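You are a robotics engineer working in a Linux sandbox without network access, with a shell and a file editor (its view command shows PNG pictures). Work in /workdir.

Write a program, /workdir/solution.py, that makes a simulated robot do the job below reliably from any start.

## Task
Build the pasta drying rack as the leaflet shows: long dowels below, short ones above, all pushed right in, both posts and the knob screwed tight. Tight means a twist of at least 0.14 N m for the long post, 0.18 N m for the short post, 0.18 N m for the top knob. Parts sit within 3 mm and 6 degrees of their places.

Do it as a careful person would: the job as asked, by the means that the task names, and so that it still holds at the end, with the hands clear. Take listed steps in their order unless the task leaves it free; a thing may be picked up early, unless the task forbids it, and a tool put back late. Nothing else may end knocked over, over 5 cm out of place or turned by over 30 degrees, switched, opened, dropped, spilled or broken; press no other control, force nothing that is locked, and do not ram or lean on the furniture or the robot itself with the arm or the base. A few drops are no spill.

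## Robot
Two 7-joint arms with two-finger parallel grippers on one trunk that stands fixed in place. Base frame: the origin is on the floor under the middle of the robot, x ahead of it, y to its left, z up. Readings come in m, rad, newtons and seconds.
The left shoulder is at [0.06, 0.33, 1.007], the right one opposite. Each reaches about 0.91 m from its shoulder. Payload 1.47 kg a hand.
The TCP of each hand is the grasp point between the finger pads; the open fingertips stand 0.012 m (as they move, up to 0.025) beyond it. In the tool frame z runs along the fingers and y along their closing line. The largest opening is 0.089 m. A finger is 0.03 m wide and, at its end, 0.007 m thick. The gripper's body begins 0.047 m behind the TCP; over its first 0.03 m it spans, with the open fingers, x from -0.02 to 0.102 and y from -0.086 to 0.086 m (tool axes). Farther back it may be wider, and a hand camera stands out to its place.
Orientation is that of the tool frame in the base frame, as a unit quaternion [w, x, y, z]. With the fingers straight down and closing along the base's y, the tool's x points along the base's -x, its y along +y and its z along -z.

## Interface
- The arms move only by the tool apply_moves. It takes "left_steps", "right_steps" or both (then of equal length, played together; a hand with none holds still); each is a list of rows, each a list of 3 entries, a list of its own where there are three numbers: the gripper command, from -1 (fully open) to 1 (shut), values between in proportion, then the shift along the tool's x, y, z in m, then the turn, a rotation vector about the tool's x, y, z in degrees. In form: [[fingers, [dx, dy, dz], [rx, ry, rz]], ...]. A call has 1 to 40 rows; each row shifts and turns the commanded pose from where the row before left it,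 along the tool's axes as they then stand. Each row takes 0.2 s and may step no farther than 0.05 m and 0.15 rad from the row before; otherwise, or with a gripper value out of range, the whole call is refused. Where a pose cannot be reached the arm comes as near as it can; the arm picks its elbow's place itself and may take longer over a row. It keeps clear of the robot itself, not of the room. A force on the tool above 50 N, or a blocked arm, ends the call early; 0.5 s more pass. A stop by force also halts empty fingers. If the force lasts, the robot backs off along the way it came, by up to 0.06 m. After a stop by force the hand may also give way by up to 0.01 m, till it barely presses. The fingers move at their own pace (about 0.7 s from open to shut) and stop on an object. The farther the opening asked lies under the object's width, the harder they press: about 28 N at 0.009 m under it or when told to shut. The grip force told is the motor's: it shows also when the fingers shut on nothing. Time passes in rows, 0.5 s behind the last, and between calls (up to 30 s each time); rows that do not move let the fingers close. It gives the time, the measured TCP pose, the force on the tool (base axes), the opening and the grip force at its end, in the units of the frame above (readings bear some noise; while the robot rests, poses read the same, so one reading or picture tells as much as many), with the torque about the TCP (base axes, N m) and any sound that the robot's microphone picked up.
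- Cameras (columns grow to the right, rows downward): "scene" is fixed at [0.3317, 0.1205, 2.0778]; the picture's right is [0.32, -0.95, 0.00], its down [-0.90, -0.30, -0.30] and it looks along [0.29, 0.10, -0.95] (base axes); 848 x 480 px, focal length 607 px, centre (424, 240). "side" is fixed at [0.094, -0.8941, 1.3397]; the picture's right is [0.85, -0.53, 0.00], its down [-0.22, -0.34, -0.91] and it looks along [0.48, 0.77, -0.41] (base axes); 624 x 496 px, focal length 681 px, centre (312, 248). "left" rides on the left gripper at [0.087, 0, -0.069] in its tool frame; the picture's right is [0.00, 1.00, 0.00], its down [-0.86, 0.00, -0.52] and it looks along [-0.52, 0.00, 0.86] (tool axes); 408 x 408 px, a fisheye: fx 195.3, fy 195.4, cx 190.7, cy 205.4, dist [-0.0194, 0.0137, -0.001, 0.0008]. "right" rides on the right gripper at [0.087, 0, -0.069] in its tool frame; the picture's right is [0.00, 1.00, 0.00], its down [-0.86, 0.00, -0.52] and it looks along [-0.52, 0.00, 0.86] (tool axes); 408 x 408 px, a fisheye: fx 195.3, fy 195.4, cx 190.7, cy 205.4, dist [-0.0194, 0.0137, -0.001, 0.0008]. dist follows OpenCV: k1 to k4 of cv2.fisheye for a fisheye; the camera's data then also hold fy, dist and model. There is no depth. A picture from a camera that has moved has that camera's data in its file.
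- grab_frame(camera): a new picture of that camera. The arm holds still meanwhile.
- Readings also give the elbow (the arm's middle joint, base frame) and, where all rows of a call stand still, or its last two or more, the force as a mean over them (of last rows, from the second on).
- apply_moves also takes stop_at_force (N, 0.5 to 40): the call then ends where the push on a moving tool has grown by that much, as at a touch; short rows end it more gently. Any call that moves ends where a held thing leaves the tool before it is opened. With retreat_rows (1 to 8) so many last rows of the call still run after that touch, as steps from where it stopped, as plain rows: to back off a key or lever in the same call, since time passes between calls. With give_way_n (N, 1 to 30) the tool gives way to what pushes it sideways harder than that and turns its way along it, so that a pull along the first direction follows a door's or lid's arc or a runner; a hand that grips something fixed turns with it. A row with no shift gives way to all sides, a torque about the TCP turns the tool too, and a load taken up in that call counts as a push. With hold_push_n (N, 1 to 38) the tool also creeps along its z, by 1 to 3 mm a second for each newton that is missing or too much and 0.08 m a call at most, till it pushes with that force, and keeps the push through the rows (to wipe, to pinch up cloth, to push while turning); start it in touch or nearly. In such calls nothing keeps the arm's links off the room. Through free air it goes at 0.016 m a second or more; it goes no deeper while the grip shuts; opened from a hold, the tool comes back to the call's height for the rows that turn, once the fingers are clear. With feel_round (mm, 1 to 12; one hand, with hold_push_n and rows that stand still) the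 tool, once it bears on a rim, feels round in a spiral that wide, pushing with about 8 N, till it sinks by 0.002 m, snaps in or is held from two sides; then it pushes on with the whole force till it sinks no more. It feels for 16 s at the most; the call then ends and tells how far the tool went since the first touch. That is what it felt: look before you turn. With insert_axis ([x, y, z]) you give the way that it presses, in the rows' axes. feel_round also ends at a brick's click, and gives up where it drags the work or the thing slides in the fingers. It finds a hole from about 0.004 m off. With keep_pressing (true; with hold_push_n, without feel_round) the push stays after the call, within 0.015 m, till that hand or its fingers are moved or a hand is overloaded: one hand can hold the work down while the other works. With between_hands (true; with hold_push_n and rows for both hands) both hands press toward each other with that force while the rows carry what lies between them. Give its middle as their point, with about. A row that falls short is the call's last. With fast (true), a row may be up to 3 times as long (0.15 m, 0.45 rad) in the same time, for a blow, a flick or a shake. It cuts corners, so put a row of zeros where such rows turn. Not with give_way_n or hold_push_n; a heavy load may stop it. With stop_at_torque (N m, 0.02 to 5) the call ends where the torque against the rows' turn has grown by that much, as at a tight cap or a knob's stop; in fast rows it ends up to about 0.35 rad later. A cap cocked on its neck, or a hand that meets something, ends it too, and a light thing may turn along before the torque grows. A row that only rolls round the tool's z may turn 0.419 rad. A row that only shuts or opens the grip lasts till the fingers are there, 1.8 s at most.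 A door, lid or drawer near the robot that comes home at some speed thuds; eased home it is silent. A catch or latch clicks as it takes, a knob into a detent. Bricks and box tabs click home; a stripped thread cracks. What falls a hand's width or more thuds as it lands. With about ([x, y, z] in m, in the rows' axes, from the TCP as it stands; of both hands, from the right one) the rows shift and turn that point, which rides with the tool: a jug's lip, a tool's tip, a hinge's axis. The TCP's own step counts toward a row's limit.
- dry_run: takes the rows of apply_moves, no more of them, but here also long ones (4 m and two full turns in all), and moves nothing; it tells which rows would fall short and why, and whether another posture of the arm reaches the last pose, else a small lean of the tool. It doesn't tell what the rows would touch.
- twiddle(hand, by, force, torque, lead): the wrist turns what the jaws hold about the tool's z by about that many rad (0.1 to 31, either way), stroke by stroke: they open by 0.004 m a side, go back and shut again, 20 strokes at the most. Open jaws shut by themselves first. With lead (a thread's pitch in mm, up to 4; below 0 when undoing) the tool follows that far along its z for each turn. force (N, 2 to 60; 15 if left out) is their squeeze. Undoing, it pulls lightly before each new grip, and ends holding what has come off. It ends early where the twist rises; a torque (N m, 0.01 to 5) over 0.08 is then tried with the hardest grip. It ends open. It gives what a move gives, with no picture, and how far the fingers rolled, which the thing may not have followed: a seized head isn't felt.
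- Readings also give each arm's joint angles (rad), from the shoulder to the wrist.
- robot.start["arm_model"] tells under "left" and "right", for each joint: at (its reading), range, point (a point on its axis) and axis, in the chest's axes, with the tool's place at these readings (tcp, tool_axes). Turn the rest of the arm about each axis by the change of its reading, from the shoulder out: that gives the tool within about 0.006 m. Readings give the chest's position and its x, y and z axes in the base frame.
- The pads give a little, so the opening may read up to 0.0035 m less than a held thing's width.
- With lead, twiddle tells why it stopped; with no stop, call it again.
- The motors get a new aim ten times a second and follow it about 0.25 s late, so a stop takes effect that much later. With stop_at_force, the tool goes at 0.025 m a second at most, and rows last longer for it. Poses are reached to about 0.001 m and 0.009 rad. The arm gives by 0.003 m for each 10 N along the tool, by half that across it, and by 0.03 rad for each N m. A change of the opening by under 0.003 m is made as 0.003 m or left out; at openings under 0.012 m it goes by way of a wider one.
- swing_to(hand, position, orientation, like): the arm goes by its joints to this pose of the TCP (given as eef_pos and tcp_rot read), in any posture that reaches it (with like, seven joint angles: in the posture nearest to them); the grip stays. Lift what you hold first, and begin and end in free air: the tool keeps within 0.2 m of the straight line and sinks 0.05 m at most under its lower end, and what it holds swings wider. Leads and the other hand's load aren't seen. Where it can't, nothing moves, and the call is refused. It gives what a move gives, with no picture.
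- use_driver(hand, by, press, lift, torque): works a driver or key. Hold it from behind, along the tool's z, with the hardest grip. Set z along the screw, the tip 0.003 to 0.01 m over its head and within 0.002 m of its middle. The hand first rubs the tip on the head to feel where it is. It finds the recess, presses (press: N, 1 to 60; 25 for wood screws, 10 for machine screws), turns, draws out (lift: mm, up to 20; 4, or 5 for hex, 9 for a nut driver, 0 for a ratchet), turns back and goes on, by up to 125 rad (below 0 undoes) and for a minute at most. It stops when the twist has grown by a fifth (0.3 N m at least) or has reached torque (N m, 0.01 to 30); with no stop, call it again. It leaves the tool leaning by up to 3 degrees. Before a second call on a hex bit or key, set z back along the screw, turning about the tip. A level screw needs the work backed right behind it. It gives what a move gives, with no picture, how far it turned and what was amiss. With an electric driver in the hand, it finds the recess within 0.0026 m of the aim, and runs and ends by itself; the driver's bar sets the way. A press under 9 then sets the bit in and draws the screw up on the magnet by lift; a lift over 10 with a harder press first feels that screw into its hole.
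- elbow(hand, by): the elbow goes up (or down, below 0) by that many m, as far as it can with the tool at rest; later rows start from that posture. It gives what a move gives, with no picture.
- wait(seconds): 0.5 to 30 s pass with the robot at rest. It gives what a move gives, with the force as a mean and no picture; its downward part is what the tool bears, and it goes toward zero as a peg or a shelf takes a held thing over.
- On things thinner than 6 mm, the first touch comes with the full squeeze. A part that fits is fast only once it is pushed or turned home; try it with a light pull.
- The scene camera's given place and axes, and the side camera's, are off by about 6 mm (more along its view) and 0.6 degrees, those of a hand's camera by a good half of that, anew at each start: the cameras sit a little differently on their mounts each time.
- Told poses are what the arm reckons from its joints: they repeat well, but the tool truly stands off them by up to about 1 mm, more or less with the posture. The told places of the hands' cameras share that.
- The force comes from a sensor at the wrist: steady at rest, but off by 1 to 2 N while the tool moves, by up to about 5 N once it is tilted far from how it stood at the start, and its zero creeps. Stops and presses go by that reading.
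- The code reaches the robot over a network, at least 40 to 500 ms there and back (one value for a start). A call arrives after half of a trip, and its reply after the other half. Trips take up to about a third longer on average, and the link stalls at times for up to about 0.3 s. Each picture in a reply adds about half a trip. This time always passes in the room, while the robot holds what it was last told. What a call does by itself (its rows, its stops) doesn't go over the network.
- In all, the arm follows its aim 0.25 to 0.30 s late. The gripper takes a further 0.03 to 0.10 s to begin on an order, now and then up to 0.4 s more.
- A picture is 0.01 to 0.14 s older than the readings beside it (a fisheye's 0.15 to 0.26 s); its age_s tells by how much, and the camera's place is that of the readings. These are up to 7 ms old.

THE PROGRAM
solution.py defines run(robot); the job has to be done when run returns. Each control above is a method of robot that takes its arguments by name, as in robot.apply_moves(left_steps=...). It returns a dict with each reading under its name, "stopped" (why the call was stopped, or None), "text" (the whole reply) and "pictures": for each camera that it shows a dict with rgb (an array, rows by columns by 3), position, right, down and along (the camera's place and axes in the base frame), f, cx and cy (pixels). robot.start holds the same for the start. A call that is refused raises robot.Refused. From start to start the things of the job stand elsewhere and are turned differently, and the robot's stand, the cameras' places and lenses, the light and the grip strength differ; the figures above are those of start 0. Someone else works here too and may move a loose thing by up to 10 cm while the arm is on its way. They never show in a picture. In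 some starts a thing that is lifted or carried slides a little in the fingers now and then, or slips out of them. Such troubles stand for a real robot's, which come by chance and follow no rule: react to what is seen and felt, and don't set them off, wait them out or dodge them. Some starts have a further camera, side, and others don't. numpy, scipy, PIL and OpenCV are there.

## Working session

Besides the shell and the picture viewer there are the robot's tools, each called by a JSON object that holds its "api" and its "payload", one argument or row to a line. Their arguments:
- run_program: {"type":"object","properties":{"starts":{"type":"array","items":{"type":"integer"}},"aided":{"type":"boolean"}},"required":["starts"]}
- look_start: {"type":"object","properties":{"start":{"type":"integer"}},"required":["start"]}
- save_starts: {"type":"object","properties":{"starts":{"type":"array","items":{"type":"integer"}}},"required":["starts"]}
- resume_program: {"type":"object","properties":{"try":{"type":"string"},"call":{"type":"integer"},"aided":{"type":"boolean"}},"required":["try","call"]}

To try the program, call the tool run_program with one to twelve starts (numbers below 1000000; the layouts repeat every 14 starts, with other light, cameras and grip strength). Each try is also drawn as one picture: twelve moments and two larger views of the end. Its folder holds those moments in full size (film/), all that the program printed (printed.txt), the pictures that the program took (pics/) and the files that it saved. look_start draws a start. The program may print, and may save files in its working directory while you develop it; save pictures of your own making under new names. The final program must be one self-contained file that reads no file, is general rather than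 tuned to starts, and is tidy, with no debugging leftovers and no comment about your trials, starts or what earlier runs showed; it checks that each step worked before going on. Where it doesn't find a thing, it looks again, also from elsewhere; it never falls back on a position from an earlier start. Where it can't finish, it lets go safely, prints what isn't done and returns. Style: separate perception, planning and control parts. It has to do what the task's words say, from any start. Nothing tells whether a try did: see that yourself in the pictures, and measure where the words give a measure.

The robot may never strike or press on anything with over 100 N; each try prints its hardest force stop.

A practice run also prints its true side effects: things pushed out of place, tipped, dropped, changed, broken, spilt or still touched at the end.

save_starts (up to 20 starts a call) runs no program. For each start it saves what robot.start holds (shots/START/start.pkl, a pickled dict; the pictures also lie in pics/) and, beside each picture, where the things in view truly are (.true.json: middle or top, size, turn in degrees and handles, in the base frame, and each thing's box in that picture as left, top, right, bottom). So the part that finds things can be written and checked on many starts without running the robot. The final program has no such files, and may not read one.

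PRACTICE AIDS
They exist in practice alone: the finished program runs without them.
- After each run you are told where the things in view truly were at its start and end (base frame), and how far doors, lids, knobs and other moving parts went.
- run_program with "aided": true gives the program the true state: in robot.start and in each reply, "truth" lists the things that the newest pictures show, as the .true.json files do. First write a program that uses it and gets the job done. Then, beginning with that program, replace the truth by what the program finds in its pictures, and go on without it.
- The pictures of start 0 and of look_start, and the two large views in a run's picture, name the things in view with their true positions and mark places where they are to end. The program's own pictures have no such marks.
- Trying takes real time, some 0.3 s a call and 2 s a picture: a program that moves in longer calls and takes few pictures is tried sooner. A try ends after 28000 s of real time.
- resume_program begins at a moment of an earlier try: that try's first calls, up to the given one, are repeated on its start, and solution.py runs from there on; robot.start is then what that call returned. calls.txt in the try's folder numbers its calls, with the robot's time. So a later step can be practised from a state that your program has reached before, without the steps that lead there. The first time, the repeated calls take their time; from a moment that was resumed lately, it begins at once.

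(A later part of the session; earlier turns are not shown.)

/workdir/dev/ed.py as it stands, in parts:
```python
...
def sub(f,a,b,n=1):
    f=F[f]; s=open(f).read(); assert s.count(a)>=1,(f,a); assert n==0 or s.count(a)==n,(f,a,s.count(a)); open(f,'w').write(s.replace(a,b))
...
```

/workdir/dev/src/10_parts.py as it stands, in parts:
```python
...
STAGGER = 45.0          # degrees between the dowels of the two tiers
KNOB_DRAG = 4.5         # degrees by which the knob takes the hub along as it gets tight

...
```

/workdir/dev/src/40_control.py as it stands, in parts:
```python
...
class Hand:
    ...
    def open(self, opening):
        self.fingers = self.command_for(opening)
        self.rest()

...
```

```bash
cd /workdir; sed -n 300,560p dev/src/50_job.py
```

```text
            hand.close()
            if not hand.grips(2 * kind.radius):
                raise Trouble(f'the {kind.name} is not between the fingers')
            hand.shift(press)
            press += 0.0004 * (hand.force - 16 * UP)
            wound = hand.wrist
            stopped = hand.roll(WRIST_RANGE - wound, sink=0.001, stop_at_torque=0.12)
            turned += hand.wrist - wound
            if stopped and self.twist_home(hand, press, free) > kind.torque + 0.06:
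                break
            hand.move(*hand.pose)
            hand.open(2 * kind.radius + 0.016)
        else:
            raise Trouble(f'the {kind.name} does not get tight')
        rack.screwed_down()
        hand.move(*hand.pose)
        hand.open(kind.opening - 0.008)
        hand.move(at_height(hand.aim[0], over))
        self.rise(hand)

    @staticmethod
    def twist_home(hand, press, free):
        """Turns on in small steps till the twist is well above what counts as tight. Gives the highest twist."""
        twist = 0.0
        for _ in range(14):
            if twist > 0.35 or hand.wrist > WRIST_RANGE + 8:
                break
            if hand.force[2] < 12:
                hand.shift(press * (1 - hand.force[2] / 16))
            hand.roll(5)
            twist = max(twist, hand.torque[2] - free)
        return twist

    # -- dowels

    def hole_near(self, hand, view, direction):
        angle = view.hole(self.rack.hub(self.rack.tiers[-1]))
        if angle is None:
            raise Trouble(f'the {hand.side} camera sees no hole in the hub')
        return direction + wrap(angle - direction, 90)

    def swing_round(self, hand, degrees):
        """Carries what the hand grips round the rack's axis, and eases the rack back toward its spot meanwhile."""
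        (place, axes), centre = hand.pose, self.rack.at(hand.place[2])
        back = np.clip(at_height(self.spot - centre, 0), -0.005, 0.005)
        shares = np.linspace(0, 1, int(abs(degrees) / 5) + 2)[1:]
        hand.follow([(centre + back * share + turn('z', degrees * share) @ (place - centre),
                      turn('z', degrees * share) @ axes) for share in shares])
        self.rack.place += back
        return wrap(angle_of(hand.pose[1][:, 1]) - angle_of(axes[:, 1]))

    def grip_hub(self, hand, heading):
        rack, height = self.rack, self.rack.tiers[-1].height
        hand.travel(*hub_pose(rack.at(height + 0.07), heading), opening=0.08)
        self.watch_rack(hand)
        hand.move(*hub_pose(rack.at(height + 0.03), heading))
        hand.settle(*hub_pose(rack.at(height), heading))
        hand.close()
        if not hand.grips(2 * HUB.radius):
            raise Trouble('the fingers have missed the hub')

    def aim_hub(self):
        """Turns the bare hub till a hole faces the hand that brings the dowels."""
        rack, tier = self.rack, self.rack.tiers[-1]
        hand, direction = self.hands[tier.side], 90 * tier.side
        for _ in range(3):
            hand.travel(*pose_at(rack.at(tier.height + 0.03) + 0.13 * bearing(direction), direction + 180))
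            error = self.hole_near(hand, self.watch_rack(hand), direction) - direction
            self.rise(hand, tier.height + 0.09)
            if abs(error) < 12:
                return
            self.grip_hub(hand, -40 * tier.side + error / 2)
            self.swing_round(hand, -error)
            hand.open(0.08)
            hand.shift(UP * 0.075)
        raise Trouble('the hub does not turn')

    def fit_dowel(self, number):
        """Pushes a dowel in with the grip and, where that slips first, with the shut fingers on its far end."""
        tier = self.rack.tiers[-1]
        hand, holder = self.hands[tier.side], self.hands[-tier.side]
        felt_home = False
        if len(tier.spokes) < number:
            felt_home = self.insert_dowel()
        else:
            self.find_spoke(hand)
            self.grip_hub(holder, tier.spokes[-1] - HOLDER_ANGLE * tier.side)
        hole, allowed = tier.spokes[-1], 0.002 if felt_home else 0.0007
        for _ in range(2):
            view, short = self.find_spoke(hand)
            if short < allowed:
                return
            self.push_end(hand, holder, hole, view)
            allowed = 0.002 + 0.0003 * self.tries
        if self.find_spoke(hand)[1] > allowed:
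            raise Trouble('the dowel does not go home')

    def insert_dowel(self):
        """One hand holds the hub; the other pushes a dowel into the free hole. Tells if it has felt the bottom."""
        rack, tier = self.rack, self.rack.tiers[-1]
        hand, holder = self.fetch(tier.dowel, tier.side), self.hands[-tier.side]
        direction = 90 * tier.side

        def holding_at(gap, across=0.0, up=0.0):
            """The pose that has the dowel in line with the hole, and a gap between its tip and the hub."""
            axes = tool_axes(direction + 180, pitch_for(hand.held))
            middle = rack.at(tier.height + up) + turn('z', direction) @ [tier.home + HOLE_DEPTH + gap, across, 0]
            return middle - axes @ hand.held.place, axes

        hand.travel(*holding_at(0.04, up=0.04))
        view = self.check_load(hand)
        direction = self.hole_near(hand, view, direction)
        hand.move(*holding_at(0.025))
        self.grip_hub(holder, direction - HOLDER_ANGLE * tier.side)
        direction = self.hole_near(hand, self.watch_rack(hand), direction)
        out, tip = bearing(direction), hand.held.place + hand.held.axis * tier.dowel.top
        for across, up in 0.0025 * np.array([(0, 0), (0, 1), (0, -1), (1, 0), (-1, 0), (0, 2), (0, -2)]):
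            mouth, axes = holding_at(0.0, across, up)
            hand.settle(mouth + 0.005 * out, axes, tip)
            self.check_grip(hand)
            hand.shift(-0.018 * out, step=0.003, stop_at_force=7)
            if (mouth - hand.place + holder.place - holder.anchor[0]) @ out > 0.0033:
                break
            hand.move(mouth + 0.005 * out)
        else:
            hand.move(mouth + 0.025 * out)
            raise Trouble('the dowel does not find the hole')
        tier.spokes = [direction + 90 * tier.side * behind for behind in range(len(tier.spokes), -1, -1)]
        hand.held = None
        squeeze = Squeeze(hand, holder, mouth, axes, out)
        way, force = squeeze.way, squeeze.force
        while squeeze.step(30) and force[-1] < 26.5 and way[-1] < HOLE_DEPTH and not went_home(way, force):
            pass
        squeeze.ease_off()
        hand.open(tier.dowel.opening)
        hand.shift(UP * 0.05)
        return went_home(way, force)

    def push_end(self, hand, holder, direction, from_above):
        """Pushes on the dowel's far end. A dowel that sits loose hangs askew and would jam, so the fingers carry
        its end in line with the hole; a second view tells where that end is."""
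        rack, tier = self.rack, self.rack.tiers[-1]
        out, axes = bearing(direction), tool_axes(direction + 180, 85)
        hand.shift(0.13 * bearing(direction + 90 * tier.side))
        dowel = self.eyes.newest_dowel([from_above, self.eyes.look(hand.side)], rack)
        end, short = dowel.place + dowel.axis * dowel.kind.top, rack.sticks_out(dowel)
        in_line = rack.at(tier.height) + out * (tier.home + tier.dowel.top + short)
        touch = end - axes @ FINGERTIP
        hand.travel(touch + 0.012 * out + UP * 0.06, axes, opening=0.0)
        hand.settle(touch + 0.012 * out, axes)
        if not hand.shift(-0.027 * out, step=0.004, stop_at_force=5) and hand.force @ out < 3:
            raise Trouble('the fingers have missed the end of the dowel')
        squeeze = Squeeze(hand, holder, touch + in_line - end, axes, out)
        for offset in sways(direction, tier.dowel.length):
            if not squeeze.till_stalled(34 + 2 * self.tries, offset) or squeeze.way[-1] > short:
                break
        squeeze.ease_off()
        hand.shift(0.012 * out)
        hand.shift(UP * 0.055)

    def find_spoke(self, hand):
        """Looks down on the newest dowel and notes its direction. Gives the view, and how far the dowel sticks out."""
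        rack, tier = self.rack, self.rack.tiers[-1]
        for _ in range(2):
            angle = tier.spokes[-1]
            over_end = rack.at(tier.height + 0.055) + (tier.home + tier.dowel.top) * bearing(angle)
            hand.travel(*pose_at(over_end, angle + 180), opening=0.08)
            view = self.watch_rack(hand)
            turned = view.spokes(rack.at(tier.height), tier.dowel.length, [angle])
            if turned is None:
                if view.hole(rack.hub(tier)) is not None:
                    tier.spokes.pop()
                raise Trouble('the dowel does not show in the hub')
            tier.turn(turned)
            if abs(turned) < 6:
                break
        return view, rack.sticks_out(self.eyes.newest_dowel([view], rack))

    def turn_on(self):
        """Turns the hub by its newest dowel: to the next hole, or the full lower tier into its stagger."""
        rack, tier = self.rack, self.rack.tiers[-1]
        hand, holder = self.hands[tier.side], self.hands[-tier.side]
        target = tier.side * (180 if len(tier.spokes) < 4 else 90 + STAGGER * (len(rack.tiers) == 1))
        if self.tries:
            self.find_spoke(hand)
        angle = tier.spokes[-1]
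        point = rack.spoke(tier, angle).place
        hand.travel(*pose_at(point + UP * 0.045, angle + 180), opening=tier.dowel.opening)
        hand.settle(*pose_at(point, angle + 180))
        hand.close()
        if not hand.grips(2 * tier.dowel.radius):
            raise Trouble('the fingers have missed the dowel')
        self.withdraw(holder)
        tier.turn(self.swing_round(hand, wrap(target - angle)))
        hand.open(tier.dowel.opening)
        self.rise(hand, tier.height + 0.07)

    def stagger_error(self, hand):
        """Looks down on both tiers. Gives the degrees by which the upper one is off the middle between the lower dowels."""
        rack, (lower, upper) = self.rack, self.rack.tiers
        angle = upper.handiest()
        hand.travel(*pose_at(rack.at(upper.height + 0.06) + 0.12 * bearing(angle), angle + 180), upper.dowel.opening)
        view = self.watch_rack(hand)
        for tier in (upper, lower):
            turned = view.spokes(rack.at(tier.height), tier.dowel.length, tier.spokes)
            if turned is None:
                raise Trouble(f'the {tier.dowel.name}s do not show')
            tier.turn(turned)
            view = view.without(rack.spoke(tier, each) for each in tier.spokes)
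        return wrap(upper.spokes[0] - lower.spokes[0] - STAGGER, 90)

    def stagger(self):
        """Nudges the upper tier round with open fingers, while it still turns freely."""
        tier = self.rack.tiers[-1]
        hand, radius = self.hands[tier.side], tier.home + tier.dowel.top - 0.015
        play = np.degrees((tier.dowel.opening / 2 - tier.dowel.radius) / (radius - 0.012))

        def astride(angle, up=0.0):
            return pose_at(self.rack.at(tier.height + up) + radius * bearing(angle), angle + 180)

        for nudges in range(4):
            by = KNOB_DRAG - self.stagger_error(hand)
            if abs(by) < 1.5 + 0.5 * nudges:
                return
            angle = tier.handiest()
            hand.travel(*astride(angle, 0.06))
            hand.settle(*astride(angle))
            sweep = by + play * np.sign(by)
            hand.follow([astride(angle + sweep * share) for share in np.linspace(0, 1, int(abs(sweep)) + 8)])
            hand.move(*astride(angle + by))
            tier.turn(by)
            self.rise(hand)
        raise Trouble('the upper tier does not turn')

    # -- when a step fails

    def set_down(self):
        """Lays what a hand still holds on the table, and takes the hands away."""
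        self.stand_back()


def run(robot):
    job = Job(robot)
    steps = job.steps()
    for done, (name, action, *arguments) in enumerate(steps):
        for job.tries in range(4):
            try:
                if job.tries:
                    job.stand_back()
                action(*arguments)
                break
            except (Trouble, robot.Refused) as trouble:
                print(f'Could not {name}: {trouble}.')
        else:
            print('Giving up. Not done:', '; '.join(step[0] for step in steps[done:]))
            try:
                job.set_down()
            except (Trouble, robot.Refused) as trouble:
                print(f'Could not clear the hands: {trouble}.')
            return
    print('The rack is built.')
```

```bash
cd /workdir; cat dev/src/20_percep.py
```

```text
# ---------------------------------------------------------------- perception

TABLE_GREEN = 0.15      # by how much the logarithm of its green exceeds that of its red and blue


def ramp(values, low, high):
    return np.clip((values - low) / (high - low), 0, 1).astype(np.float32)


class View:
    """A picture, its camera, and maps of where it shows light and dark wood."""

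    def __init__(self, picture, mount, grippers=()):
        """The mount is the camera's shift and turn off its told pose, in its own axes."""
        self.mount = mount
        self.told_place = np.array(picture['position'], float)
        self.told_axes = Rotation.from_matrix(
            np.array([picture['right'], picture['down'], picture['along']], float).T).as_matrix()
        self.focal = np.array([picture['f'], picture.get('fy', picture['f'])], float)
        self.centre = np.array([picture['cx'], picture['cy']], float)
        self.fisheye = np.array(picture['dist'], float) if picture.get('model') == 'fisheye' else None
        self.rgb = cv2.GaussianBlur(np.asarray(picture['rgb'], np.float32), (0, 0), 0.6)
        self.classify()
        self.free = np.full(self.rgb.shape[:2], 2, np.float32)    # how far each pixel's line of sight is free
        if self.fisheye is not None:
            rows, columns = np.indices(self.free.shape)
            self.free[np.hypot(columns - self.centre[0], rows - self.centre[1]) > 1.02 * self.focal[0]] = 0
        for place, axes, opening in grippers:
            for box in gripper_boxes(opening):
                self.hide(place + box @ axes.T)

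    def classify(self):
        """The colours are first balanced on the green of the table."""
        red, green, blue = np.log(self.rgb + 6).transpose(2, 0, 1)
        warmth, greenness = red - blue, cv2.GaussianBlur(green - (red + blue) / 2, (0, 0), 0.7)
        glaring = ramp(self.rgb[..., 0], 235, 250) * ramp(warmth, 0.06, 0.14)
        table = (greenness > 0.06) & (greenness < 0.25) & (np.abs(warmth - 0.05) < 0.25) & (green > np.log(60))
        if table.mean() > 0.02:
            table &= np.abs(greenness - np.percentile(greenness[table], 60)) < 0.035
            warmth, greenness = warmth - np.median(warmth[table]), greenness - np.median(greenness[table]) + TABLE_GREEN
        self.green = (greenness > 0.09) & (np.abs(warmth) < 0.18) & (green > np.log(50))
        wood = ramp(warmth, 0.13, 0.31) * ramp(warmth / 2 - greenness, 0.0, 0.1)
        light = ramp(greenness - 0.06 * warmth, -0.045, -0.005)
        self.wood = {'light': np.maximum(wood * light, glaring * ramp(warmth, 0.04, 0.12)), 'dark': wood * (1 - light)}

    def hide(self, points, only_behind=True):
        """Blanks what lies behind a convex body with these points, or all that lies in line with it."""
        points = points[unit(points - self.place) @ self.axes[:, 2] > 0.25]
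        if len(points) > 3:
            hull = cv2.convexHull(np.round(self.project(points)).astype(np.int32))
            covered = cv2.dilate(cv2.fillConvexPoly(np.zeros_like(self.free), hull, 1), np.ones((5, 5))) > 0
            distance = np.linalg.norm(points.mean(axis=0) - self.place) if only_behind else 0
            self.free = np.where(covered, np.minimum(self.free, distance), self.free).astype(np.float32)

    def without(self, things):
        """The same view, with these things blanked."""
        view = copy.copy(self)
        for thing in things:
            view.hide(thing.outline(self.place)[0], only_behind=False)
        return view

    def clear(self, pixels, points):
        """Whether points that show at these pixels are in clear view."""
        return self.sample(self.free, pixels) > np.linalg.norm(points - self.place, axis=-1)

    def shows(self, thing):
        """The share of a thing's outline that is in clear view."""
        points = thing.outline(self.place)[0]
        return self.clear(self.project(points), points).mean()

    @property
    def place(self):
        return self.told_place + self.told_axes @ self.mount[:3]

    @property
    def axes(self):
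        return self.told_axes @ rotation_matrix(self.mount[3:])

    def bend(self, angle):
        return angle * (1 + sum(k * angle ** (2 * i + 2) for i, k in enumerate(self.fisheye)))

    def project(self, points):
        local = (points - self.place) @ self.axes
        flat, depth = local[..., :2], local[..., 2:]
        if self.fisheye is None:
            return self.centre + self.focal * flat / depth
        off = np.linalg.norm(flat, axis=-1, keepdims=True) + 1e-12
        return self.centre + self.focal * flat / off * self.bend(np.arctan2(off, depth))

    def rays(self, pixels):
        flat = (np.asarray(pixels, float) - self.centre) / self.focal
        off = np.linalg.norm(flat, axis=-1, keepdims=True) + 1e-12
        if self.fisheye is None:
            angle = np.arctan(off)
        else:
            angle = off
            for _ in range(5):
                angle = angle + off - self.bend(angle)
        return np.concatenate([flat / off * np.sin(angle), np.cos(angle)], -1) @ self.axes.T

    def on_level(self, pixels, z):
        rays = self.rays(pixels)
        return self.place + rays * (z - self.place[2]) / np.minimum(rays[..., 2:], -0.05)

    @staticmethod
    def sample(image, pixels):
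        grid = np.asarray(pixels, np.float32)
        flat = grid.reshape(-1, grid.shape[-2], 2)
        values = cv2.remap(image, flat, None, cv2.INTER_LINEAR, borderMode=cv2.BORDER_CONSTANT)
        return values.reshape(grid.shape[:-1] + image.shape[2:])

    def edges(self, thing, reach):
        """Follows a thing's outline. Gives its points that are in clear view, the outward directions,
        how far out (as an angle) the wood's edge lies from each, and whether there is one."""
        points, across = thing.outline(self.place, min(0.005, 0.014 * np.linalg.norm(thing.centre - self.place)))
        pixels = self.project(points)
        outward = self.project(points + 1e-4 * across) - pixels
        per_pixel = 1e-4 / np.linalg.norm(outward, axis=1) / np.linalg.norm(points - self.place, axis=1)
        steps = np.arange(-reach - 3, reach + 3.1, 0.5)
        lines = pixels[:, None] + steps[:, None] * unit(outward)[:, None]
        clear = self.clear(lines, points[:, None])
        colour, wood = self.sample(self.rgb, lines), self.sample(self.wood[thing.kind.wood], lines)
        change = np.linalg.norm(colour[:, 8:-4] - colour[:, 4:-8], axis=2)
        leaves = np.maximum(wood[:, 1:-11], wood[:, 3:-9]) - np.minimum(wood[:, 9:-3], wood[:, 11:-1])
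        score = np.sqrt(change) * leaves * clear[:, 3:-9] * clear[:, 9:-3]
        peak = (change[:, 1:-1] >= change[:, :-2]) & (change[:, 1:-1] > change[:, 2:])
        best = np.argmax(score[:, 1:-1] * peak, axis=1) + 1
        row = np.arange(len(points))
        before, here, after = (change[row, best + i] for i in (-1, 0, 1))
        offset = steps[6 + best] + 0.25 * np.clip((before - after) / np.minimum(before - 2 * here + after, -1e-3), -2, 2)
        found = peak[row, best - 1] & (leaves[row, best] > 0.3) & (score[row, best] > 1.2)
        seen = clear[:, len(steps) // 2 - 3:len(steps) // 2 + 4].all(axis=1)
        seen &= (points - thing.place) @ thing.axis > thing.kind.shaded
        return points[seen], across[seen], (offset * per_pixel)[seen], found[seen]

    def search(self, kind, level, allowed, lying):
        """Things of a kind with their centres on a level that suit the wood in the picture, the best first.
        allowed tells for an array of places which of them count."""
        wood, block = self.wood[kind.wood], 16 if self.fisheye is None else 24
        soft = cv2.GaussianBlur(wood, (0, 0), 0.7)
        filled = cv2.dilate(wood, np.ones((1, 1) if kind.wood == 'light' else (15, 15), np.uint8))
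        pixels = np.argwhere((filled > 0.6) | (self.free < 1))[:, ::-1]
        pixels = pixels[(pixels.sum(axis=1) % 2 == 0)]
        pixels = pixels[allowed(self.on_level(pixels, level))]
        cells = pixels[:, 0] // block * 1000 + pixels[:, 1] // block
        hits = []
        for cell in np.unique(cells):
            group = pixels[cells == cell]
            middle = group.mean(axis=0)
            centre = self.on_level(middle, level)
            for axis in [bearing(a) for a in range(0, 180, 4)] if lying else [UP]:
                points, across = Thing(kind, centre - axis * kind.middle, axis).outline(self.place, 0.008)
                inner, outer = (group[:, None] + self.project(points + across * gap) - middle for gap in (-0.004, 0.004))
                clear = self.clear(inner, points) & self.clear(outer, points)
                contrast = clear * (self.sample(soft, inner) - self.sample(soft, outer))
                scores = contrast.sum(axis=1) / np.maximum(clear.sum(axis=1), 0.6 * len(points))
                hits.append((scores.max(), group[np.argmax(scores)], axis))
        things = []
        for score, pixel, axis in sorted(hits, key=lambda hit: -hit[0]):
            thing = Thing(kind, self.on_level(pixel, level) - axis * kind.middle, axis)
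            if score > 0.3 and len(things) < 16 and all(separation(thing, other) > kind.radius + 0.005 for other in things):
                things.append(thing)
        return things

    def stretch(self, dowel):
        """Follows the wood along a lying dowel's axis. Gives its middle, its length, and whether both ends show."""
        along = np.arange(-0.15, 0.15, 0.001)
        middles = dowel.centre + along[:, None] * dowel.axis
        aside = unit(np.cross(dowel.axis, middles - self.place))
        wood = [self.sample(self.wood['light'], self.project(middles + gap * aside))
                for gap in (-0.011, -0.002, 0.0, 0.002, 0.011)]
        ridge = np.max(wood[1:4], axis=0) - np.minimum(wood[0], wood[4])
        clear = self.clear(self.project(middles), middles)
        gain = (ridge - 0.4 * np.percentile(ridge[np.abs(along) < 0.05], 70)) * clear
        total = np.cumsum(np.where(gain < 0, 2 * gain, gain) - 0.01)
        last = np.argmax(total - np.minimum.accumulate(total))
        first = np.argmin(total[:last + 1])
        whole = clear[max(first - 6, 0)] and clear[min(last + 6, len(along) - 1)]
        return (middles[first] + middles[last]) / 2, along[last] - along[first], whole

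    def contrast(self, thing, shifts):
        """For each shift of a thing: how much more wood lies just inside its outline than just outside,
        summed over the points in clear view, and the number of these points."""
        points, across = thing.outline(self.place, 0.008)
        inner, outer = (self.project(points + across * gap + shifts[:, None]) for gap in (-0.002, 0.002))
        clear = self.clear(inner, points) & self.clear(outer, points)
        wood = self.wood[thing.kind.wood]
        return np.array([(clear * (self.sample(wood, inner) - self.sample(wood, outer))).sum(axis=1), clear.sum(axis=1)])

    def stud(self, guess):
        """The bright end of a stud within a few millimetres of the guess, or None."""
        steps = np.linspace(-0.004, 0.004, 21)
        places = guess + np.stack(np.meshgrid(steps, steps, [-0.0015]), -1).reshape(-1, 1, 3)
        rim = np.array([bearing(angle_of(self.place - guess) + angle) for angle in range(60, 301, 20)])
        inner, outer = (self.sample(self.rgb[..., 2], self.project(places + rim * r)) for r in (0.0028, 0.0056))
        contrast = np.sqrt(np.maximum(inner - outer, 0) / (inner + 6)).mean(axis=1) ** 2
        return places[contrast > 0.85 * contrast.max(), 0].mean(axis=0) if contrast.max() > 0.35 else None

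    def hole(self, hub):
        """The direction of the hub's hole that faces the camera, or None if there is no dark spot."""
        angles = angle_of(self.place - hub.place) + np.arange(-52, 52.1, 0.5)
        ring = np.exp(2j * np.pi * np.arange(16) / 16)
        spots = np.r_[ring * 0.002, ring * (HOLE_RADIUS - 0.001), ring * (HOLE_RADIUS + 0.0015)]
        round_ = np.radians(angles)[:, None] + np.arcsin(spots.real / HUB.radius)
        brightness = np.log(self.rgb.mean(axis=2) + 6)
        darkness = []
        for rise in np.linspace(-0.003, 0.003, 7):
            wall = [np.cos(round_) * HUB.radius, np.sin(round_) * HUB.radius, spots.imag + rise + 0 * round_]
            pixels = self.project(hub.centre + np.stack(wall, -1))
            values = self.sample(brightness, pixels)
            around = np.minimum(values[:, 32:], np.median(values[:, 32:], axis=1, keepdims=True))
            in_view = self.clear(pixels, hub.centre)[:, :16].mean(axis=1) > 0.6
            darkness.append((around.mean(axis=1) - values[:, :32].mean(axis=1)) * in_view)
        darkness = np.max(darkness, axis=0)
        return float(angles[darkness > 0.9 * darkness.max()].mean()) if darkness.max() > 0.2 else None

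    def spokes(self, centre, length, angles):
        """By how many degrees the dowels round a centre are turned against the angles, or None if they don't show."""
        turns = np.arange(-35, 35.1, 0.5)
        out = np.array([[bearing(angle + each) for angle in angles] for each in turns])[:, :, None]
        middles = centre + out * np.linspace(0.04, length, 24)[:, None]
        aside = unit(np.cross(out, middles - self.place))
        contrast = sum(weight * self.sample(self.wood['light'], self.project(middles + gap * aside))
                       for gap, weight in ((-0.003, 0.5), (0.003, 0.5), (-0.0075, -0.5), (0.0075, -0.5)))
        clear = self.clear(self.project(middles), middles)
        score = (contrast * clear).sum(axis=(1, 2)) / np.maximum(clear.sum(axis=(1, 2)), 10 * len(angles))
        best = (score > 0.8 * score.max()) & (np.abs(turns - turns[np.argmax(score)]) < 5)
        return float(turns[best].mean()) if score.max() > 0.35 else None


def separation(thing, other):
    """How far a thing's centre lies from the nearest point on the other's axis."""
    offset = thing.centre - other.centre
    along = np.clip(offset @ other.axis, -other.kind.length / 2, other.kind.length / 2)
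    return np.linalg.norm(offset - along * other.axis)


def doubt(shifts, turns=(0, 0, 0), heading=0.0):
    """How far a thing may be off: along the heading, across it and upward (m), and about these (rad)."""
    frame = turn('z', heading)
    return block_diag(frame * shifts, frame * turns)


def on_its_level(thing):
    return doubt((0.02, 0.02, 0.0005), (0, 0, 0.1 * thing.lying))


def fit(things, views, doubts, reach=6, mount=None, rise=0.0):
    """Moves the things till their outlines lie on the edges in the views.

    Each outline may also swell by a fraction of a pixel. If the mount of the views is given, it is corrected
    too. All things may be off in height together by about rise; how far they have risen is returned.
    """
    shared = 7 * len(things)
    spread = block_diag(*[block_diag(each, 0.4) for each in doubts],
                        np.diag([0.004] * 3 + [0.006] * 3) * (mount is not None), rise)
    moved = np.zeros(shared + 7)
    for reach in (reach, reach, max(reach // 2, 3), 3, 2, 2):
        rows, gaps, owners, seen = [], [], [], np.zeros(len(things))
        for view in views:
            eye, axes, focal = view.place, view.axes, view.focal[0]
            for i, thing in enumerate(things):
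                points, across, offsets, found = view.edges(thing, reach)
                seen[i] += len(points)
                points, across = points[found], across[found]
                distance = np.linalg.norm(points - eye, axis=1, keepdims=True)
                row = np.zeros((len(points), shared + 7))
                row[:, 7 * i:7 * i + 3] = across / distance
                row[:, 7 * i + 3:7 * i + 6] = np.cross(points - thing.centre, across) / distance
                row[:, 7 * i + 6] = 1 / focal
                row[:, shared:shared + 3] = -across @ axes / distance
                row[:, shared + 3:shared + 6] = np.cross(across, (points - eye) / distance) @ axes
                row[:, -1:] = across[:, 2:] / distance
                rows.append(row * focal)
                gaps.append(offsets[found] * focal - (spread @ moved)[7 * i + 6])
                owners.append(np.full(len(points), i))
        rows, gaps, owners = np.concatenate(rows) @ spread, np.concatenate(gaps), np.concatenate(owners)
        step = np.zeros_like(moved)
        for width in (reach / 2, reach / 3, 0.8, 0.6):
            weights = 1 / (1 + ((gaps - rows @ step) / width) ** 2) ** 2
            step = np.linalg.solve(rows.T @ (rows * weights[:, None]) + np.eye(len(step)),
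                                   rows.T @ (weights * gaps) - moved)
        close = np.abs(gaps - rows @ step) < 1.0
        moved += step
        step = spread @ step
        for i, thing in enumerate(things):
            centre = thing.centre + step[7 * i:7 * i + 3] + UP * step[-1]
            thing.axis = rotation_matrix(step[7 * i + 3:7 * i + 6]) @ thing.axis
            thing.place = centre - thing.axis * thing.kind.middle
            thing.support = close[owners == i].sum() / max(seen[i], 10 * len(views))
        if mount is not None:
            mount += step[shared:-1]
    return (spread @ moved)[-1]


def bottomed(way, force, margin):
    """Whether a push ended on something hard: over its last stretch, the force rose by a margin above all before."""
    way, force = np.array(way), np.array(force)
    return force[-1] > max(force[way < way[-1] - 0.0015].max(initial=0) + margin, 22)


def went_home(way, force):
    """Whether a push took a dowel through the whole tight stretch of its hole, and onto the bottom."""
    return way[-1] - way[np.argmax(np.array(force) > 5)] > FIT_LENGTH - 0.0015 and bottomed(way, force, 4)


class Eyes:
    """Finds and measures parts in pictures. It moves nothing."""

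    def __init__(self, body):
        self.body = body
        self.mounts = {camera: np.zeros(6) for camera in ('scene', 'left', 'right')}
        self.table = TABLE_GUESS
        self.table_edge = None
        self.sweeps = {}

    def look(self, camera):
        picture = self.body.picture(camera)
        hands = self.body.hands.values() if camera in self.body.hands else []
        return View(picture, self.mounts[camera], [(*hand.pose, hand.width) for hand in hands])

    def find_table(self, view):
        green = cv2.morphologyEx(view.green.astype(np.uint8), cv2.MORPH_OPEN, np.ones((3, 3), np.uint8))
        count, labels, sizes, _ = cv2.connectedComponentsWithStats(green)
        if count < 2:
            raise Trouble('the table is not in view')
        pixels = np.argwhere(labels == 1 + np.argmax(sizes[1:, cv2.CC_STAT_AREA]))[:, ::-1]
        corners = view.on_level(pixels, self.table)[:, :2].astype(np.float32)
        self.table_edge = cv2.approxPolyDP(cv2.convexHull(corners, clockwise=False), 0.004, True)[:, 0]

    def within_reach(self, places):
        """Which of the places lie on the table and near enough to a shoulder."""
        flat = places[..., :2]
        good = np.any([np.linalg.norm(flat - hand.chain.shoulder[:2], axis=-1) < 0.9
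                       for hand in self.body.hands.values()], axis=0)
        for corner, following in zip(self.table_edge, np.roll(self.table_edge, -1, axis=0)):
            along = unit(following - corner)
            good &= (flat - corner) @ [-along[1], along[0]] > 0.025
        return good

    def near(self, centre, radius):
        """A test for places that are within reach and near a centre."""
        return lambda places: (np.linalg.norm((places - centre)[..., :2], axis=-1) < radius) & self.within_reach(places)

    @staticmethod
    def confirmed(view, guesses, least=0.5):
        """Fits guesses to the picture. Gives those that it bears out, each once; a dowel must have its length."""
        things = []
        for thing in guesses:
            fit([thing], [view], [on_its_level(thing)])
            if thing.kind.lies:
                middle, length, whole = view.stretch(thing)
                if length > thing.kind.length + 0.015 or (whole and length < thing.kind.length - 0.015):
                    continue
                if whole:
                    thing.place = middle
                    fit([thing], [view], [on_its_level(thing)])
            if thing.support > least and all(separation(thing, other) > thing.kind.radius for other in things):
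                things.append(thing)
        return things

    def as_laid_out(self, view, kind):
        """What seem to be parts of a kind, as they are laid out in their trays, the likeliest first."""
        level = self.table + kind.in_tray + kind.middle
        return self.confirmed(view, view.search(kind, level, self.within_reach, kind.lies))

    def locate(self, view, guess, radius, least=0.5):
        """The part of the guessed kind that is nearest to the guess, or None."""
        found = view.search(guess.kind, guess.centre[2], self.near(guess.centre, radius), guess.lying)[:5]
        found = self.confirmed(view, found, least)
        best = max([thing.support for thing in found], default=0)
        return min((thing for thing in found if thing.support > best - 0.2),
                   key=lambda thing: np.linalg.norm(thing.centre - guess.centre), default=None)

    def track(self, view, guess, radius=0.13):
        """Like locate, for a part that most likely is still where it was."""
        found = self.confirmed(view, [guess.copy()], 0.7)
        return found[0] if found else self.locate(view, guess, radius)

    def uprights(self, views, table, allowed):
        """The posts and the knob, where they stand in their trays. From above they look alike, so all views count.
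        A short post's outline nearly suits a long one too, so the longer part is favoured."""
        found, parts = [], []
        for kind in (LONG_POST, SHORT_POST, KNOB):
            for view in views:
                for thing in view.search(kind, table + kind.in_tray + kind.middle, allowed, False)[:1]:
                    fit([thing], views, [on_its_level(thing)])
                    found.append(thing)
        for thing in sorted(found, key=lambda each: -each.support - each.kind.length):
            if thing.support > 0.65 and all(thing.kind is not part.kind and separation(thing, part) > 0.02
                                            for part in parts):
                parts.append(thing)
        return parts

    def calibrate(self, camera, views, foot, hub):
        """Measures how a hand camera sits and how high the table is, from several views of the parts round a hub.
        Gives these parts and the height."""
        def adjust(parts, reach):
            if not parts:
                raise Trouble(f'the {camera} camera sees no parts')
            return fit(parts, views, [doubt((0.02, 0.02, 0.0002))] * len(parts), reach, self.mounts[camera], 0.03)

        def closest(guess):
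            return max(views, key=lambda view: view.shows(guess) - 4 * np.linalg.norm(view.place - guess.centre))

        parts = [self.locate(closest(guess), guess, 0.12) for guess in (foot, hub)]
        parts = [part for part in parts if part is not None]
        table = self.table + adjust(parts, 9)
        parts = [part for part in parts if part.support > 0.55] + self.uprights(views, table, self.near(hub.place, 0.3))
        table += adjust(parts, 4)
        self.sweeps[camera] = (views, parts)
        return parts, table

    def set_table(self, height):
        """Takes a height of the table that was felt, and measures the hand cameras' mounts again with it."""
        self.table = height
        for camera, (views, parts) in self.sweeps.items():
            for part in parts:
                part.place[2] = height + part.kind.in_tray
            fit(parts, views, [doubt((0.02, 0.02, 0.0003))] * len(parts), 4, self.mounts[camera])
        self.sweeps = {}

    def work_spot(self, view, foot):
        """The place for the rack: near the robot, midway between the things to both sides of the foot."""
        x = np.linspace(WORK_X - 0.04, WORK_X + 0.08, 13)
        y = foot.place[1] + np.arange(-0.25, 0.25, 0.005)
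        places = np.stack([*np.meshgrid(x, y), np.full((len(y), len(x)), self.table)], -1)
        free = (view.sample(view.green.astype(np.float32), view.project(places)) > 0.5) | (foot.distance(places) < 0.012)
        room = [np.abs(y[free.mean(axis=1) < 0.6] - each).min(initial=0.13) for each in y]
        return np.array([WORK_X, y[np.argmax(np.minimum(room, 0.13) - 0.2 * np.abs(y - foot.place[1]))], self.table])

    def rack_place(self, view, rack, by_stud=False):
        """Measures where the rack stands: by its uppermost part, or by its foot where that doesn't show."""
        view = view.without(hand.load for hand in self.body.hands.values() if hand.held)
        rack = copy.copy(rack)

        def measure(index, spread):
            things = rack.things
            part = things.pop(index)
            in_line = [thing for thing in things
                       if thing.kind.wood == part.kind.wood or thing.centre[2] > part.centre[2] - 0.001]
            fit([part], [view.without(in_line)], [doubt((spread, spread, 0.0003))])
            if part.support > 0.6:
                rack.place = at_height(part.place, rack.place[2])
            return part.support > 0.6

        uppermost = len(rack.stack) - 1
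        if not measure(uppermost, 0.003):
            if not measure(0, 0.01):
                foot = self.locate(view, rack.parts[0], 0.13, least=0.35)
                rack.place = rack.place if foot is None else foot.place
                if not measure(0, 0.003):
                    raise Trouble('the rack is not where it was')
            measure(uppermost, 0.001)
        stud = view.stud(rack.at(rack.top)) if by_stud else None
        return rack.place if stud is None else at_height(stud, rack.place[2])

    @staticmethod
    def newest_dowel(views, rack):
        """Measures how the newest dowel sits. The first view is from above; any other also shows how it hangs."""
        tier = rack.tiers[-1]
        level, views = rack.spoke(tier, tier.spokes[-1]), [view.without([rack.hub(tier)]) for view in views]
        middle, length, _ = views[0].stretch(level)
        place = middle + level.axis * (length / 2 - tier.dowel.top - 0.002)
        free = 3 if len(views) > 1 else 1
        guesses = [Thing(tier.dowel, place - UP * sag * tier.dowel.top, unit(level.axis - UP * sag))
                   for sag in (np.arange(-0.03, 0.15, 0.03) if len(views) > 1 else [0])]
        for guess in guesses:
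            fit([guess], views, [doubt((0.004, 0.003, 0.001 * free), (0, 0.01 * free, 0.03), tier.spokes[-1])], reach=4)
        return max(guesses, key=lambda guess: guess.support)

    @staticmethod
    def measure_load(views, hand):
        """Measures how the part in the hand sits, from above and from the side. Between the pads it can slide,
        and tilt about their closing line; either is believed only if it explains the pictures clearly better."""
        closing, known = hand.pose[1][:, 1], hand.load
        heading, pad = angle_of(np.cross(UP, closing)), hand.place + hand.pose[1] @ PAD
        along, across = np.meshgrid(np.arange(-0.036, 0.037, 0.003), np.arange(-0.012, 0.013, 0.003))

        def slid(tilt):
            swivel = rotation_matrix(closing * np.radians(tilt))
            guess = Thing(known.kind, pad + swivel @ (known.place - pad), swivel @ known.axis)
            shifts = along.reshape(-1, 1) * guess.axis + across.reshape(-1, 1) * np.cross(closing, guess.axis)
            contrast, count = sum(view.contrast(guess, shifts) for view in views)
            scores = contrast / np.maximum(count, 0.7 * count.max() + 1)
            guess.place += shifts[np.argmax(scores)]
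            return scores.max(), guess

        straight = slid(0)[1]
        tilted = [guess for _, guess in sorted(map(slid, range(-24, 25, 3)), key=lambda each: -each[0])[:3]]
        for guess in tilted:
            fit([guess], views[1:], [doubt((0.004, 0.001, 0.004), (0, 0.05, 0), heading)])
        for guess in [straight] + tilted:
            fit([guess], views, [doubt((0.004, 0.0005, 0.004), (0, 0.003, 0.005 * known.lying), heading)])
        fit([known], views, [doubt((0.002, 0.0005, 0.0007), (0, 0.003, 0.005 * known.lying), heading)])
        if straight.support > known.support + 0.15 * (np.linalg.norm(straight.place - known.place) < 0.003):
            known = straight
        tilted = max(tilted, key=lambda each: each.support)
        return tilted if tilted.support > max(known.support, straight.support) + 0.12 else known
```

```bash
cd /workdir; cat dev/hook.py dev/mk.py dev/lg.sh dev/ed.py
```

```text
# ---------------------------------------------------------------- DEV
import base64, io, pickle, sys, time
np.set_printoptions(precision=1, suppress=True, linewidth=250)
KIND = {'drying rack foot': FOOT, 'hub': HUB, 'long post': LONG_POST, 'short post': SHORT_POST, 'top knob': KNOB, 'long dowel': LONG_DOWEL, 'short dowel': SHORT_DOWEL}
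import builtins
LOG = open('log.txt', 'w')
def print(*a, **k):
    builtins.print(*a, **k, file=LOG, flush=True)
    if str(a[0]).startswith(('Could', 'Giving', 'The rack', 'calls')): builtins.print(' '.join(map(str, a))[:160])
class D: calls = 0; T = None; n = 0; t = 0; job = None
class Proxy:
    def __init__(s, r): s.r = r; s.start = r.start; s.Refused = r.Refused
    def __getattr__(s, n):
        f = getattr(s.r, n)
        def g(**a):
            try: r = f(**a)
            except s.Refused as e: print('   ! refused', n, str(e)[:100]); raise
            D.calls += 1; D.t = r.get('time', D.t)
            if n == 'grab_frame': D.T = r.get('truth'); D.pic = r['pictures'][a['camera']]
            extra = [l for l in r['text'].split('\n') if l and not l.startswith(('stops so far', 'left_', 'right_', 'time', 'chest', 'left joints', 'right joints', 'truth'))]
            extra = [e for e in extra if not (('stop_at_force' in a or 'stop_at_torque' in a) and ('as was asked' in e or 'torque' in e))]
            if extra and n != 'grab_frame': print('   !', n, D.t, [e[:150] for e in extra])
            return r
        return g
def truth_of(thing):
    c = [t for t in D.T or [] if KIND.get(t['name']) is thing.kind]
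    if not c: return None, None
    def place(t): return np.array(t['centre']) - (0 if thing.kind.lies else thing.axis * thing.kind.top / 2)
    t = min(c, key=lambda t: np.linalg.norm(place(t) - thing.place)); return place(t), t
def err(tag, thing):
    if thing is None: print('   ', tag, 'None'); return
    p, t = truth_of(thing); s = f'   {tag} #{D.n} {thing.kind.name} sup {thing.support:.2f}'
    if p is None: print(s, thing.place * 1000); return
    s += f' err {(thing.place - p) * 1000}'
    if thing.kind.lies: s += f" dyaw {wrap(angle_of(thing.axis) - t['yaw'] - 90, 180):.1f} slope {np.degrees(thing.axis[2]):.1f}"
    elif abs(thing.axis[2]) < 0.9999: s += f" lean {np.degrees(np.arccos(thing.axis[2])):.1f}"
    if t['tilt'] != (90 if thing.kind.lies else 0): s += f" TILT {t['tilt']}"
    print(s)
def patch(cls, name):
    def deco(f):
        old = getattr(cls, name); new = lambda *a, **k: f(old, *a, **k)
        setattr(cls, name, staticmethod(new) if isinstance(cls.__dict__[name], staticmethod) else new)
    return deco
class P(pickle.Pickler):
    def persistent_id(s, o): return o.name if isinstance(o, Kind) else ('cls', o.__name__) if o in (Thing, Tier, Rack) else None
    def persistent_id(s, o):
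        if isinstance(o, Kind): return o.name
        if isinstance(o, type) and o in (Thing, Tier, Rack): return o.__name__
class U(pickle.Unpickler):
    def persistent_load(s, n): return {**{k.name: k for k in KIT}, 'Thing': Thing, 'Tier': Tier, 'Rack': Rack}[n]
def state(job):
    b = io.BytesIO(); P(b).dump({'job': {k: v for k, v in vars(job).items() if k not in ('body', 'eyes', 'hands')}, 'eyes': {k: v for k, v in vars(job.eyes).items() if k not in ('body', 'sweeps')},
        'hands': {s: {k: v for k, v in vars(h).items() if k not in ('body', 'chain')} for s, h in job.hands.items()}}); return b.getvalue()
@patch(Eyes, 'look')
def _(old, s, camera):
    v = old(s, camera); D.n += 1; v.n = D.n
    pic = dict(D.pic, rgb=cv2.imencode('.png', np.asarray(D.pic['rgb']))[1])
    pickle.dump({'pic': pic, 'camera': camera, 'state': {k: x for k, x in s.body.readings.items() if k not in ('pictures', 'arm_model', 'text')}, 'truth': D.T, 'job': state(D.job), 'by': [sys._getframe(i).f_code.co_name for i in (2, 3)]}, open(f'v{D.n:03d}.pkl', 'wb'))
    return v
@patch(Eyes, 'track')
def _(old, s, *a, **k):
    t = old(s, *a, **k); err('track', t); return t
@patch(Eyes, 'rack_place')
def _(old, s, view, rack, *a, **k):
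    r = old(s, view, rack, *a, **k); part = rack.parts[-1]; part.place[:2] = r[:2]; p, t = truth_of(part)
    print('    rack', f'#{view.n}', *([] if p is None else [np.round(p[:2] * 1000).astype(int), (r - p)[:2] * 1000]))
    return r
@patch(Eyes, 'measure_load')
def _(old, view, hand):
    before = hand.load; t = old(view, hand); print('    load moved', (t.place - before.place) * 1000, end=''); err('', t); return t
@patch(Eyes, 'calibrate')
def _(old, s, camera, *a):
    parts, table = old(s, camera, *a); m = s.mounts[camera]; print('   mount', camera, m[:3] * 1000, np.round(np.degrees(m[3:]), 2).tolist(), 'table %.4f' % table)
    for p in parts: err('calib', p)
    return parts, table
@patch(Eyes, 'set_table')
def _(old, s, z):
    old(s, z); print('    table %.4f' % z, {c: (np.round(m[:3] * 1000, 1).tolist(), np.round(np.degrees(m[3:]), 2).tolist()) for c, m in s.mounts.items()})
@patch(Job, 'hole_near')
def _(old, s, *a):
    r = old(s, *a); t = truth_of(s.rack.hub(s.rack.tiers[-1]))[1]; print('    hole %.1f' % r, t and 'err %.1f' % wrap(r - t['yaw'], 90)); return r
@patch(Squeeze, 'ease_off')
def _(old, s):
    print('    press', ' '.join('%.1f/%.0f' % (d * 1000, f) for d, f in zip(s.way[1:], s.force[1:]))); old(s); print('    eased', (s.holder.place - s.holder.anchor[0]) * 1000, s.holder.force, 'w %.1f' % (s.holder.width * 1000))
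@patch(Job, 'twist_home')
def _(old, hand, *a):
    r = old(hand, *a); print('    twist %.2f' % r, hand.force, 'q7 %.2f' % hand.joints[6]); return r
@patch(Hand, 'roll')
def _(old, h, deg, *a, **k):
    w = h.wrist; r = old(h, deg, *a, **k)
    if 'stop_at_torque' in k: print('    stroke %.0f' % (h.wrist - w), np.round(h.force).astype(int), 'stop' if r else '')
    return r
@patch(View, 'spokes')
def _(old, v, centre, length, angles):
    r = old(v, centre, length, angles); T = [t for t in D.T or [] if 'dowel' in t['name'] and abs(t['centre'][2] - centre[2]) < 0.02]
    print('    spokes', r and round(r, 1), T and r is not None and 'err %.1f' % wrap(angles[0] + r - np.mean([angles[0] + wrap(t['yaw'] - angles[0], 90) for t in T]), 90)); return r
_fit = fit
def fit(things, *a, **k):
    r = _fit(things, *a, **k)
    if sys._getframe(1).f_code.co_name == 'mount': err('on', things[0])
    return r
@patch(Hand, 'move')
def _(old, h, place, *a, **k):
    r = old(h, place, *a, **k)
    if 'stop_at_force' in k and (r or np.linalg.norm(h.force) > 3): print('    guarded', h.side[0], 'stop' if r else 'end', 'short by', (h.place - place) * 1000, 'F', h.force)
    return r
@patch(Eyes, 'newest_dowel')
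def _(old, views, rack):
    d = old(views, rack); tier = rack.tiers[-1]; p, t = truth_of(d); h, ht = truth_of(rack.hub(tier))
    print('    OUT %.1f' % (rack.sticks_out(d) * 1000) + (' sag %.1f' % -np.degrees(d.axis[2]) if len(views) > 1 else ''), *([] if p is None or h is None else ['true %.1f tilt %d yaw %.0f' % ((np.linalg.norm((p - h)[:2]) - tier.home) * 1000, t['tilt'], wrap(t['yaw'] - ht['yaw'], 90))])); return d
@patch(Job, 'stagger_error')
def _(old, *a):
    r = old(*a); print('    stagger %.1f' % r); return r
@patch(Job, 'steps')
def _(old, job):
    D.job = job
    if RESUME:
        st = U(io.BytesIO(base64.b64decode(RESUME))).load(); vars(job).update(st['job']); vars(job.eyes).update(st['eyes'])
        for s, h in job.hands.items(): vars(h).update(st['hands'][s])
    def wrapped(i, name, action):
        def f(*a):
            print(f'== {i} {name} call {D.calls} t {D.t:.0f} cpu {time.process_time():.0f}')
            if not job.tries: open(f's{i:02d}.state', 'wb').write(state(job))
            return action(*a)
        return f
    return [(n, wrapped(i, n, a), *r) for i, (n, a, *r) in enumerate(old(job))][FIRST:LAST]
_run = run
def run(robot):
    D.calls = CALL0; _run(Proxy(robot)); print('calls', D.calls, 't', D.t)
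    if D.job.spot is not None: print('spot', D.job.spot * 1000)
"""mk.py final | mk.py dev [last] | mk.py resume RUN step [last]"""
import sys,glob,re,base64
src=''.join(open(f).read() for f in sorted(glob.glob('/workdir/dev/src/*.py')))
src=re.sub(r'\n{4,}','\n\n\n',src)
a=sys.argv[1:]
if a[0]!='final':
    first,last,res,call=0,None,None,0
    if a[0]=='dev' and len(a)>1: last=int(a[1])
    if a[0]=='resume':
        d=f'/workdir/runs/{a[1]}'; first=int(a[2]); last=int(a[3]) if len(a)>3 else None
        res=base64.b64encode(open(f'{d}/s{first:02d}.state','rb').read()).decode()
        call=int(re.search(rf'== {first} .*? call (\d+)',open(d+'/log.txt').read()).group(1)); print(d,'call',call)
    src+=f'\nFIRST, LAST, RESUME, CALL0 = {first}, {last}, {res!r}, {call}\n'+open('/workdir/dev/hook.py').read()
    import os
    if os.path.exists('/workdir/dev/extra.py'): src+=open('/workdir/dev/extra.py').read(); print('with extra')
open('/workdir/solution.py','w').write(src); compile(src,'s','exec')
# lg.sh RUN START [from step]
awk -v f=${3:-0} '/^== /{on=($2>=f)} on' /workdir/runs/$1_start$2/log.txt | sed 's/  */ /g; s/\[ /[/g; s/ \]/]/g; s/track //; s/ sup / /; s/ err / /; s/ cpu [0-9]*//; s/long /L/; s/short /S/; s/guarded //; s/short by//' | awk '/^==/{printf "\n%s |", $0; next} {printf "%s;", $0}' | cut -c1-${4:-900}; echo
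import re
S='/workdir/dev/src/'
F={'head':S+'00_head.py','parts':S+'10_parts.py','percep':S+'20_percep.py','plan':S+'30_plan.py','control':S+'40_control.py','job':S+'50_job.py','hook':'/workdir/dev/hook.py'}
def sub(f,a,b,n=1):
    f=F[f]; s=open(f).read(); assert s.count(a)>=1,(f,a); assert n==0 or s.count(a)==n,(f,a,s.count(a)); open(f,'w').write(s.replace(a,b))
def method(f,name,new):
    """replace a def (with its decorators) by new text"""
    f=F[f]; s=open(f).read()
    m=list(re.finditer(rf'^( *)((?:@\w+\n *)*)(?:def|class) {name}\b',s,re.M)); assert len(m)==1,(name,len(m)); m=m[0]
    ind=len(m.group(1)); end=re.compile(rf'\n+(?=^ {{0,{ind}}}\S)|\n*\Z',re.M).search(s,m.end()).start()
    if new=='': s=s[:m.start()]+s[end:].lstrip('\n')
    else: s=s[:m.start()]+new.strip('\n')+s[end:]
    open(f,'w').write(s)
```

```bash
cd /workdir; python - <<'E'
exec(open('/workdir/dev/ed.py').read())
sub('parts',"KNOB_DRAG = 2.5 ","KNOB_DRAG = 4.5 ")
E
python dev/mk.py dev 14
```

```text
(no output)
```

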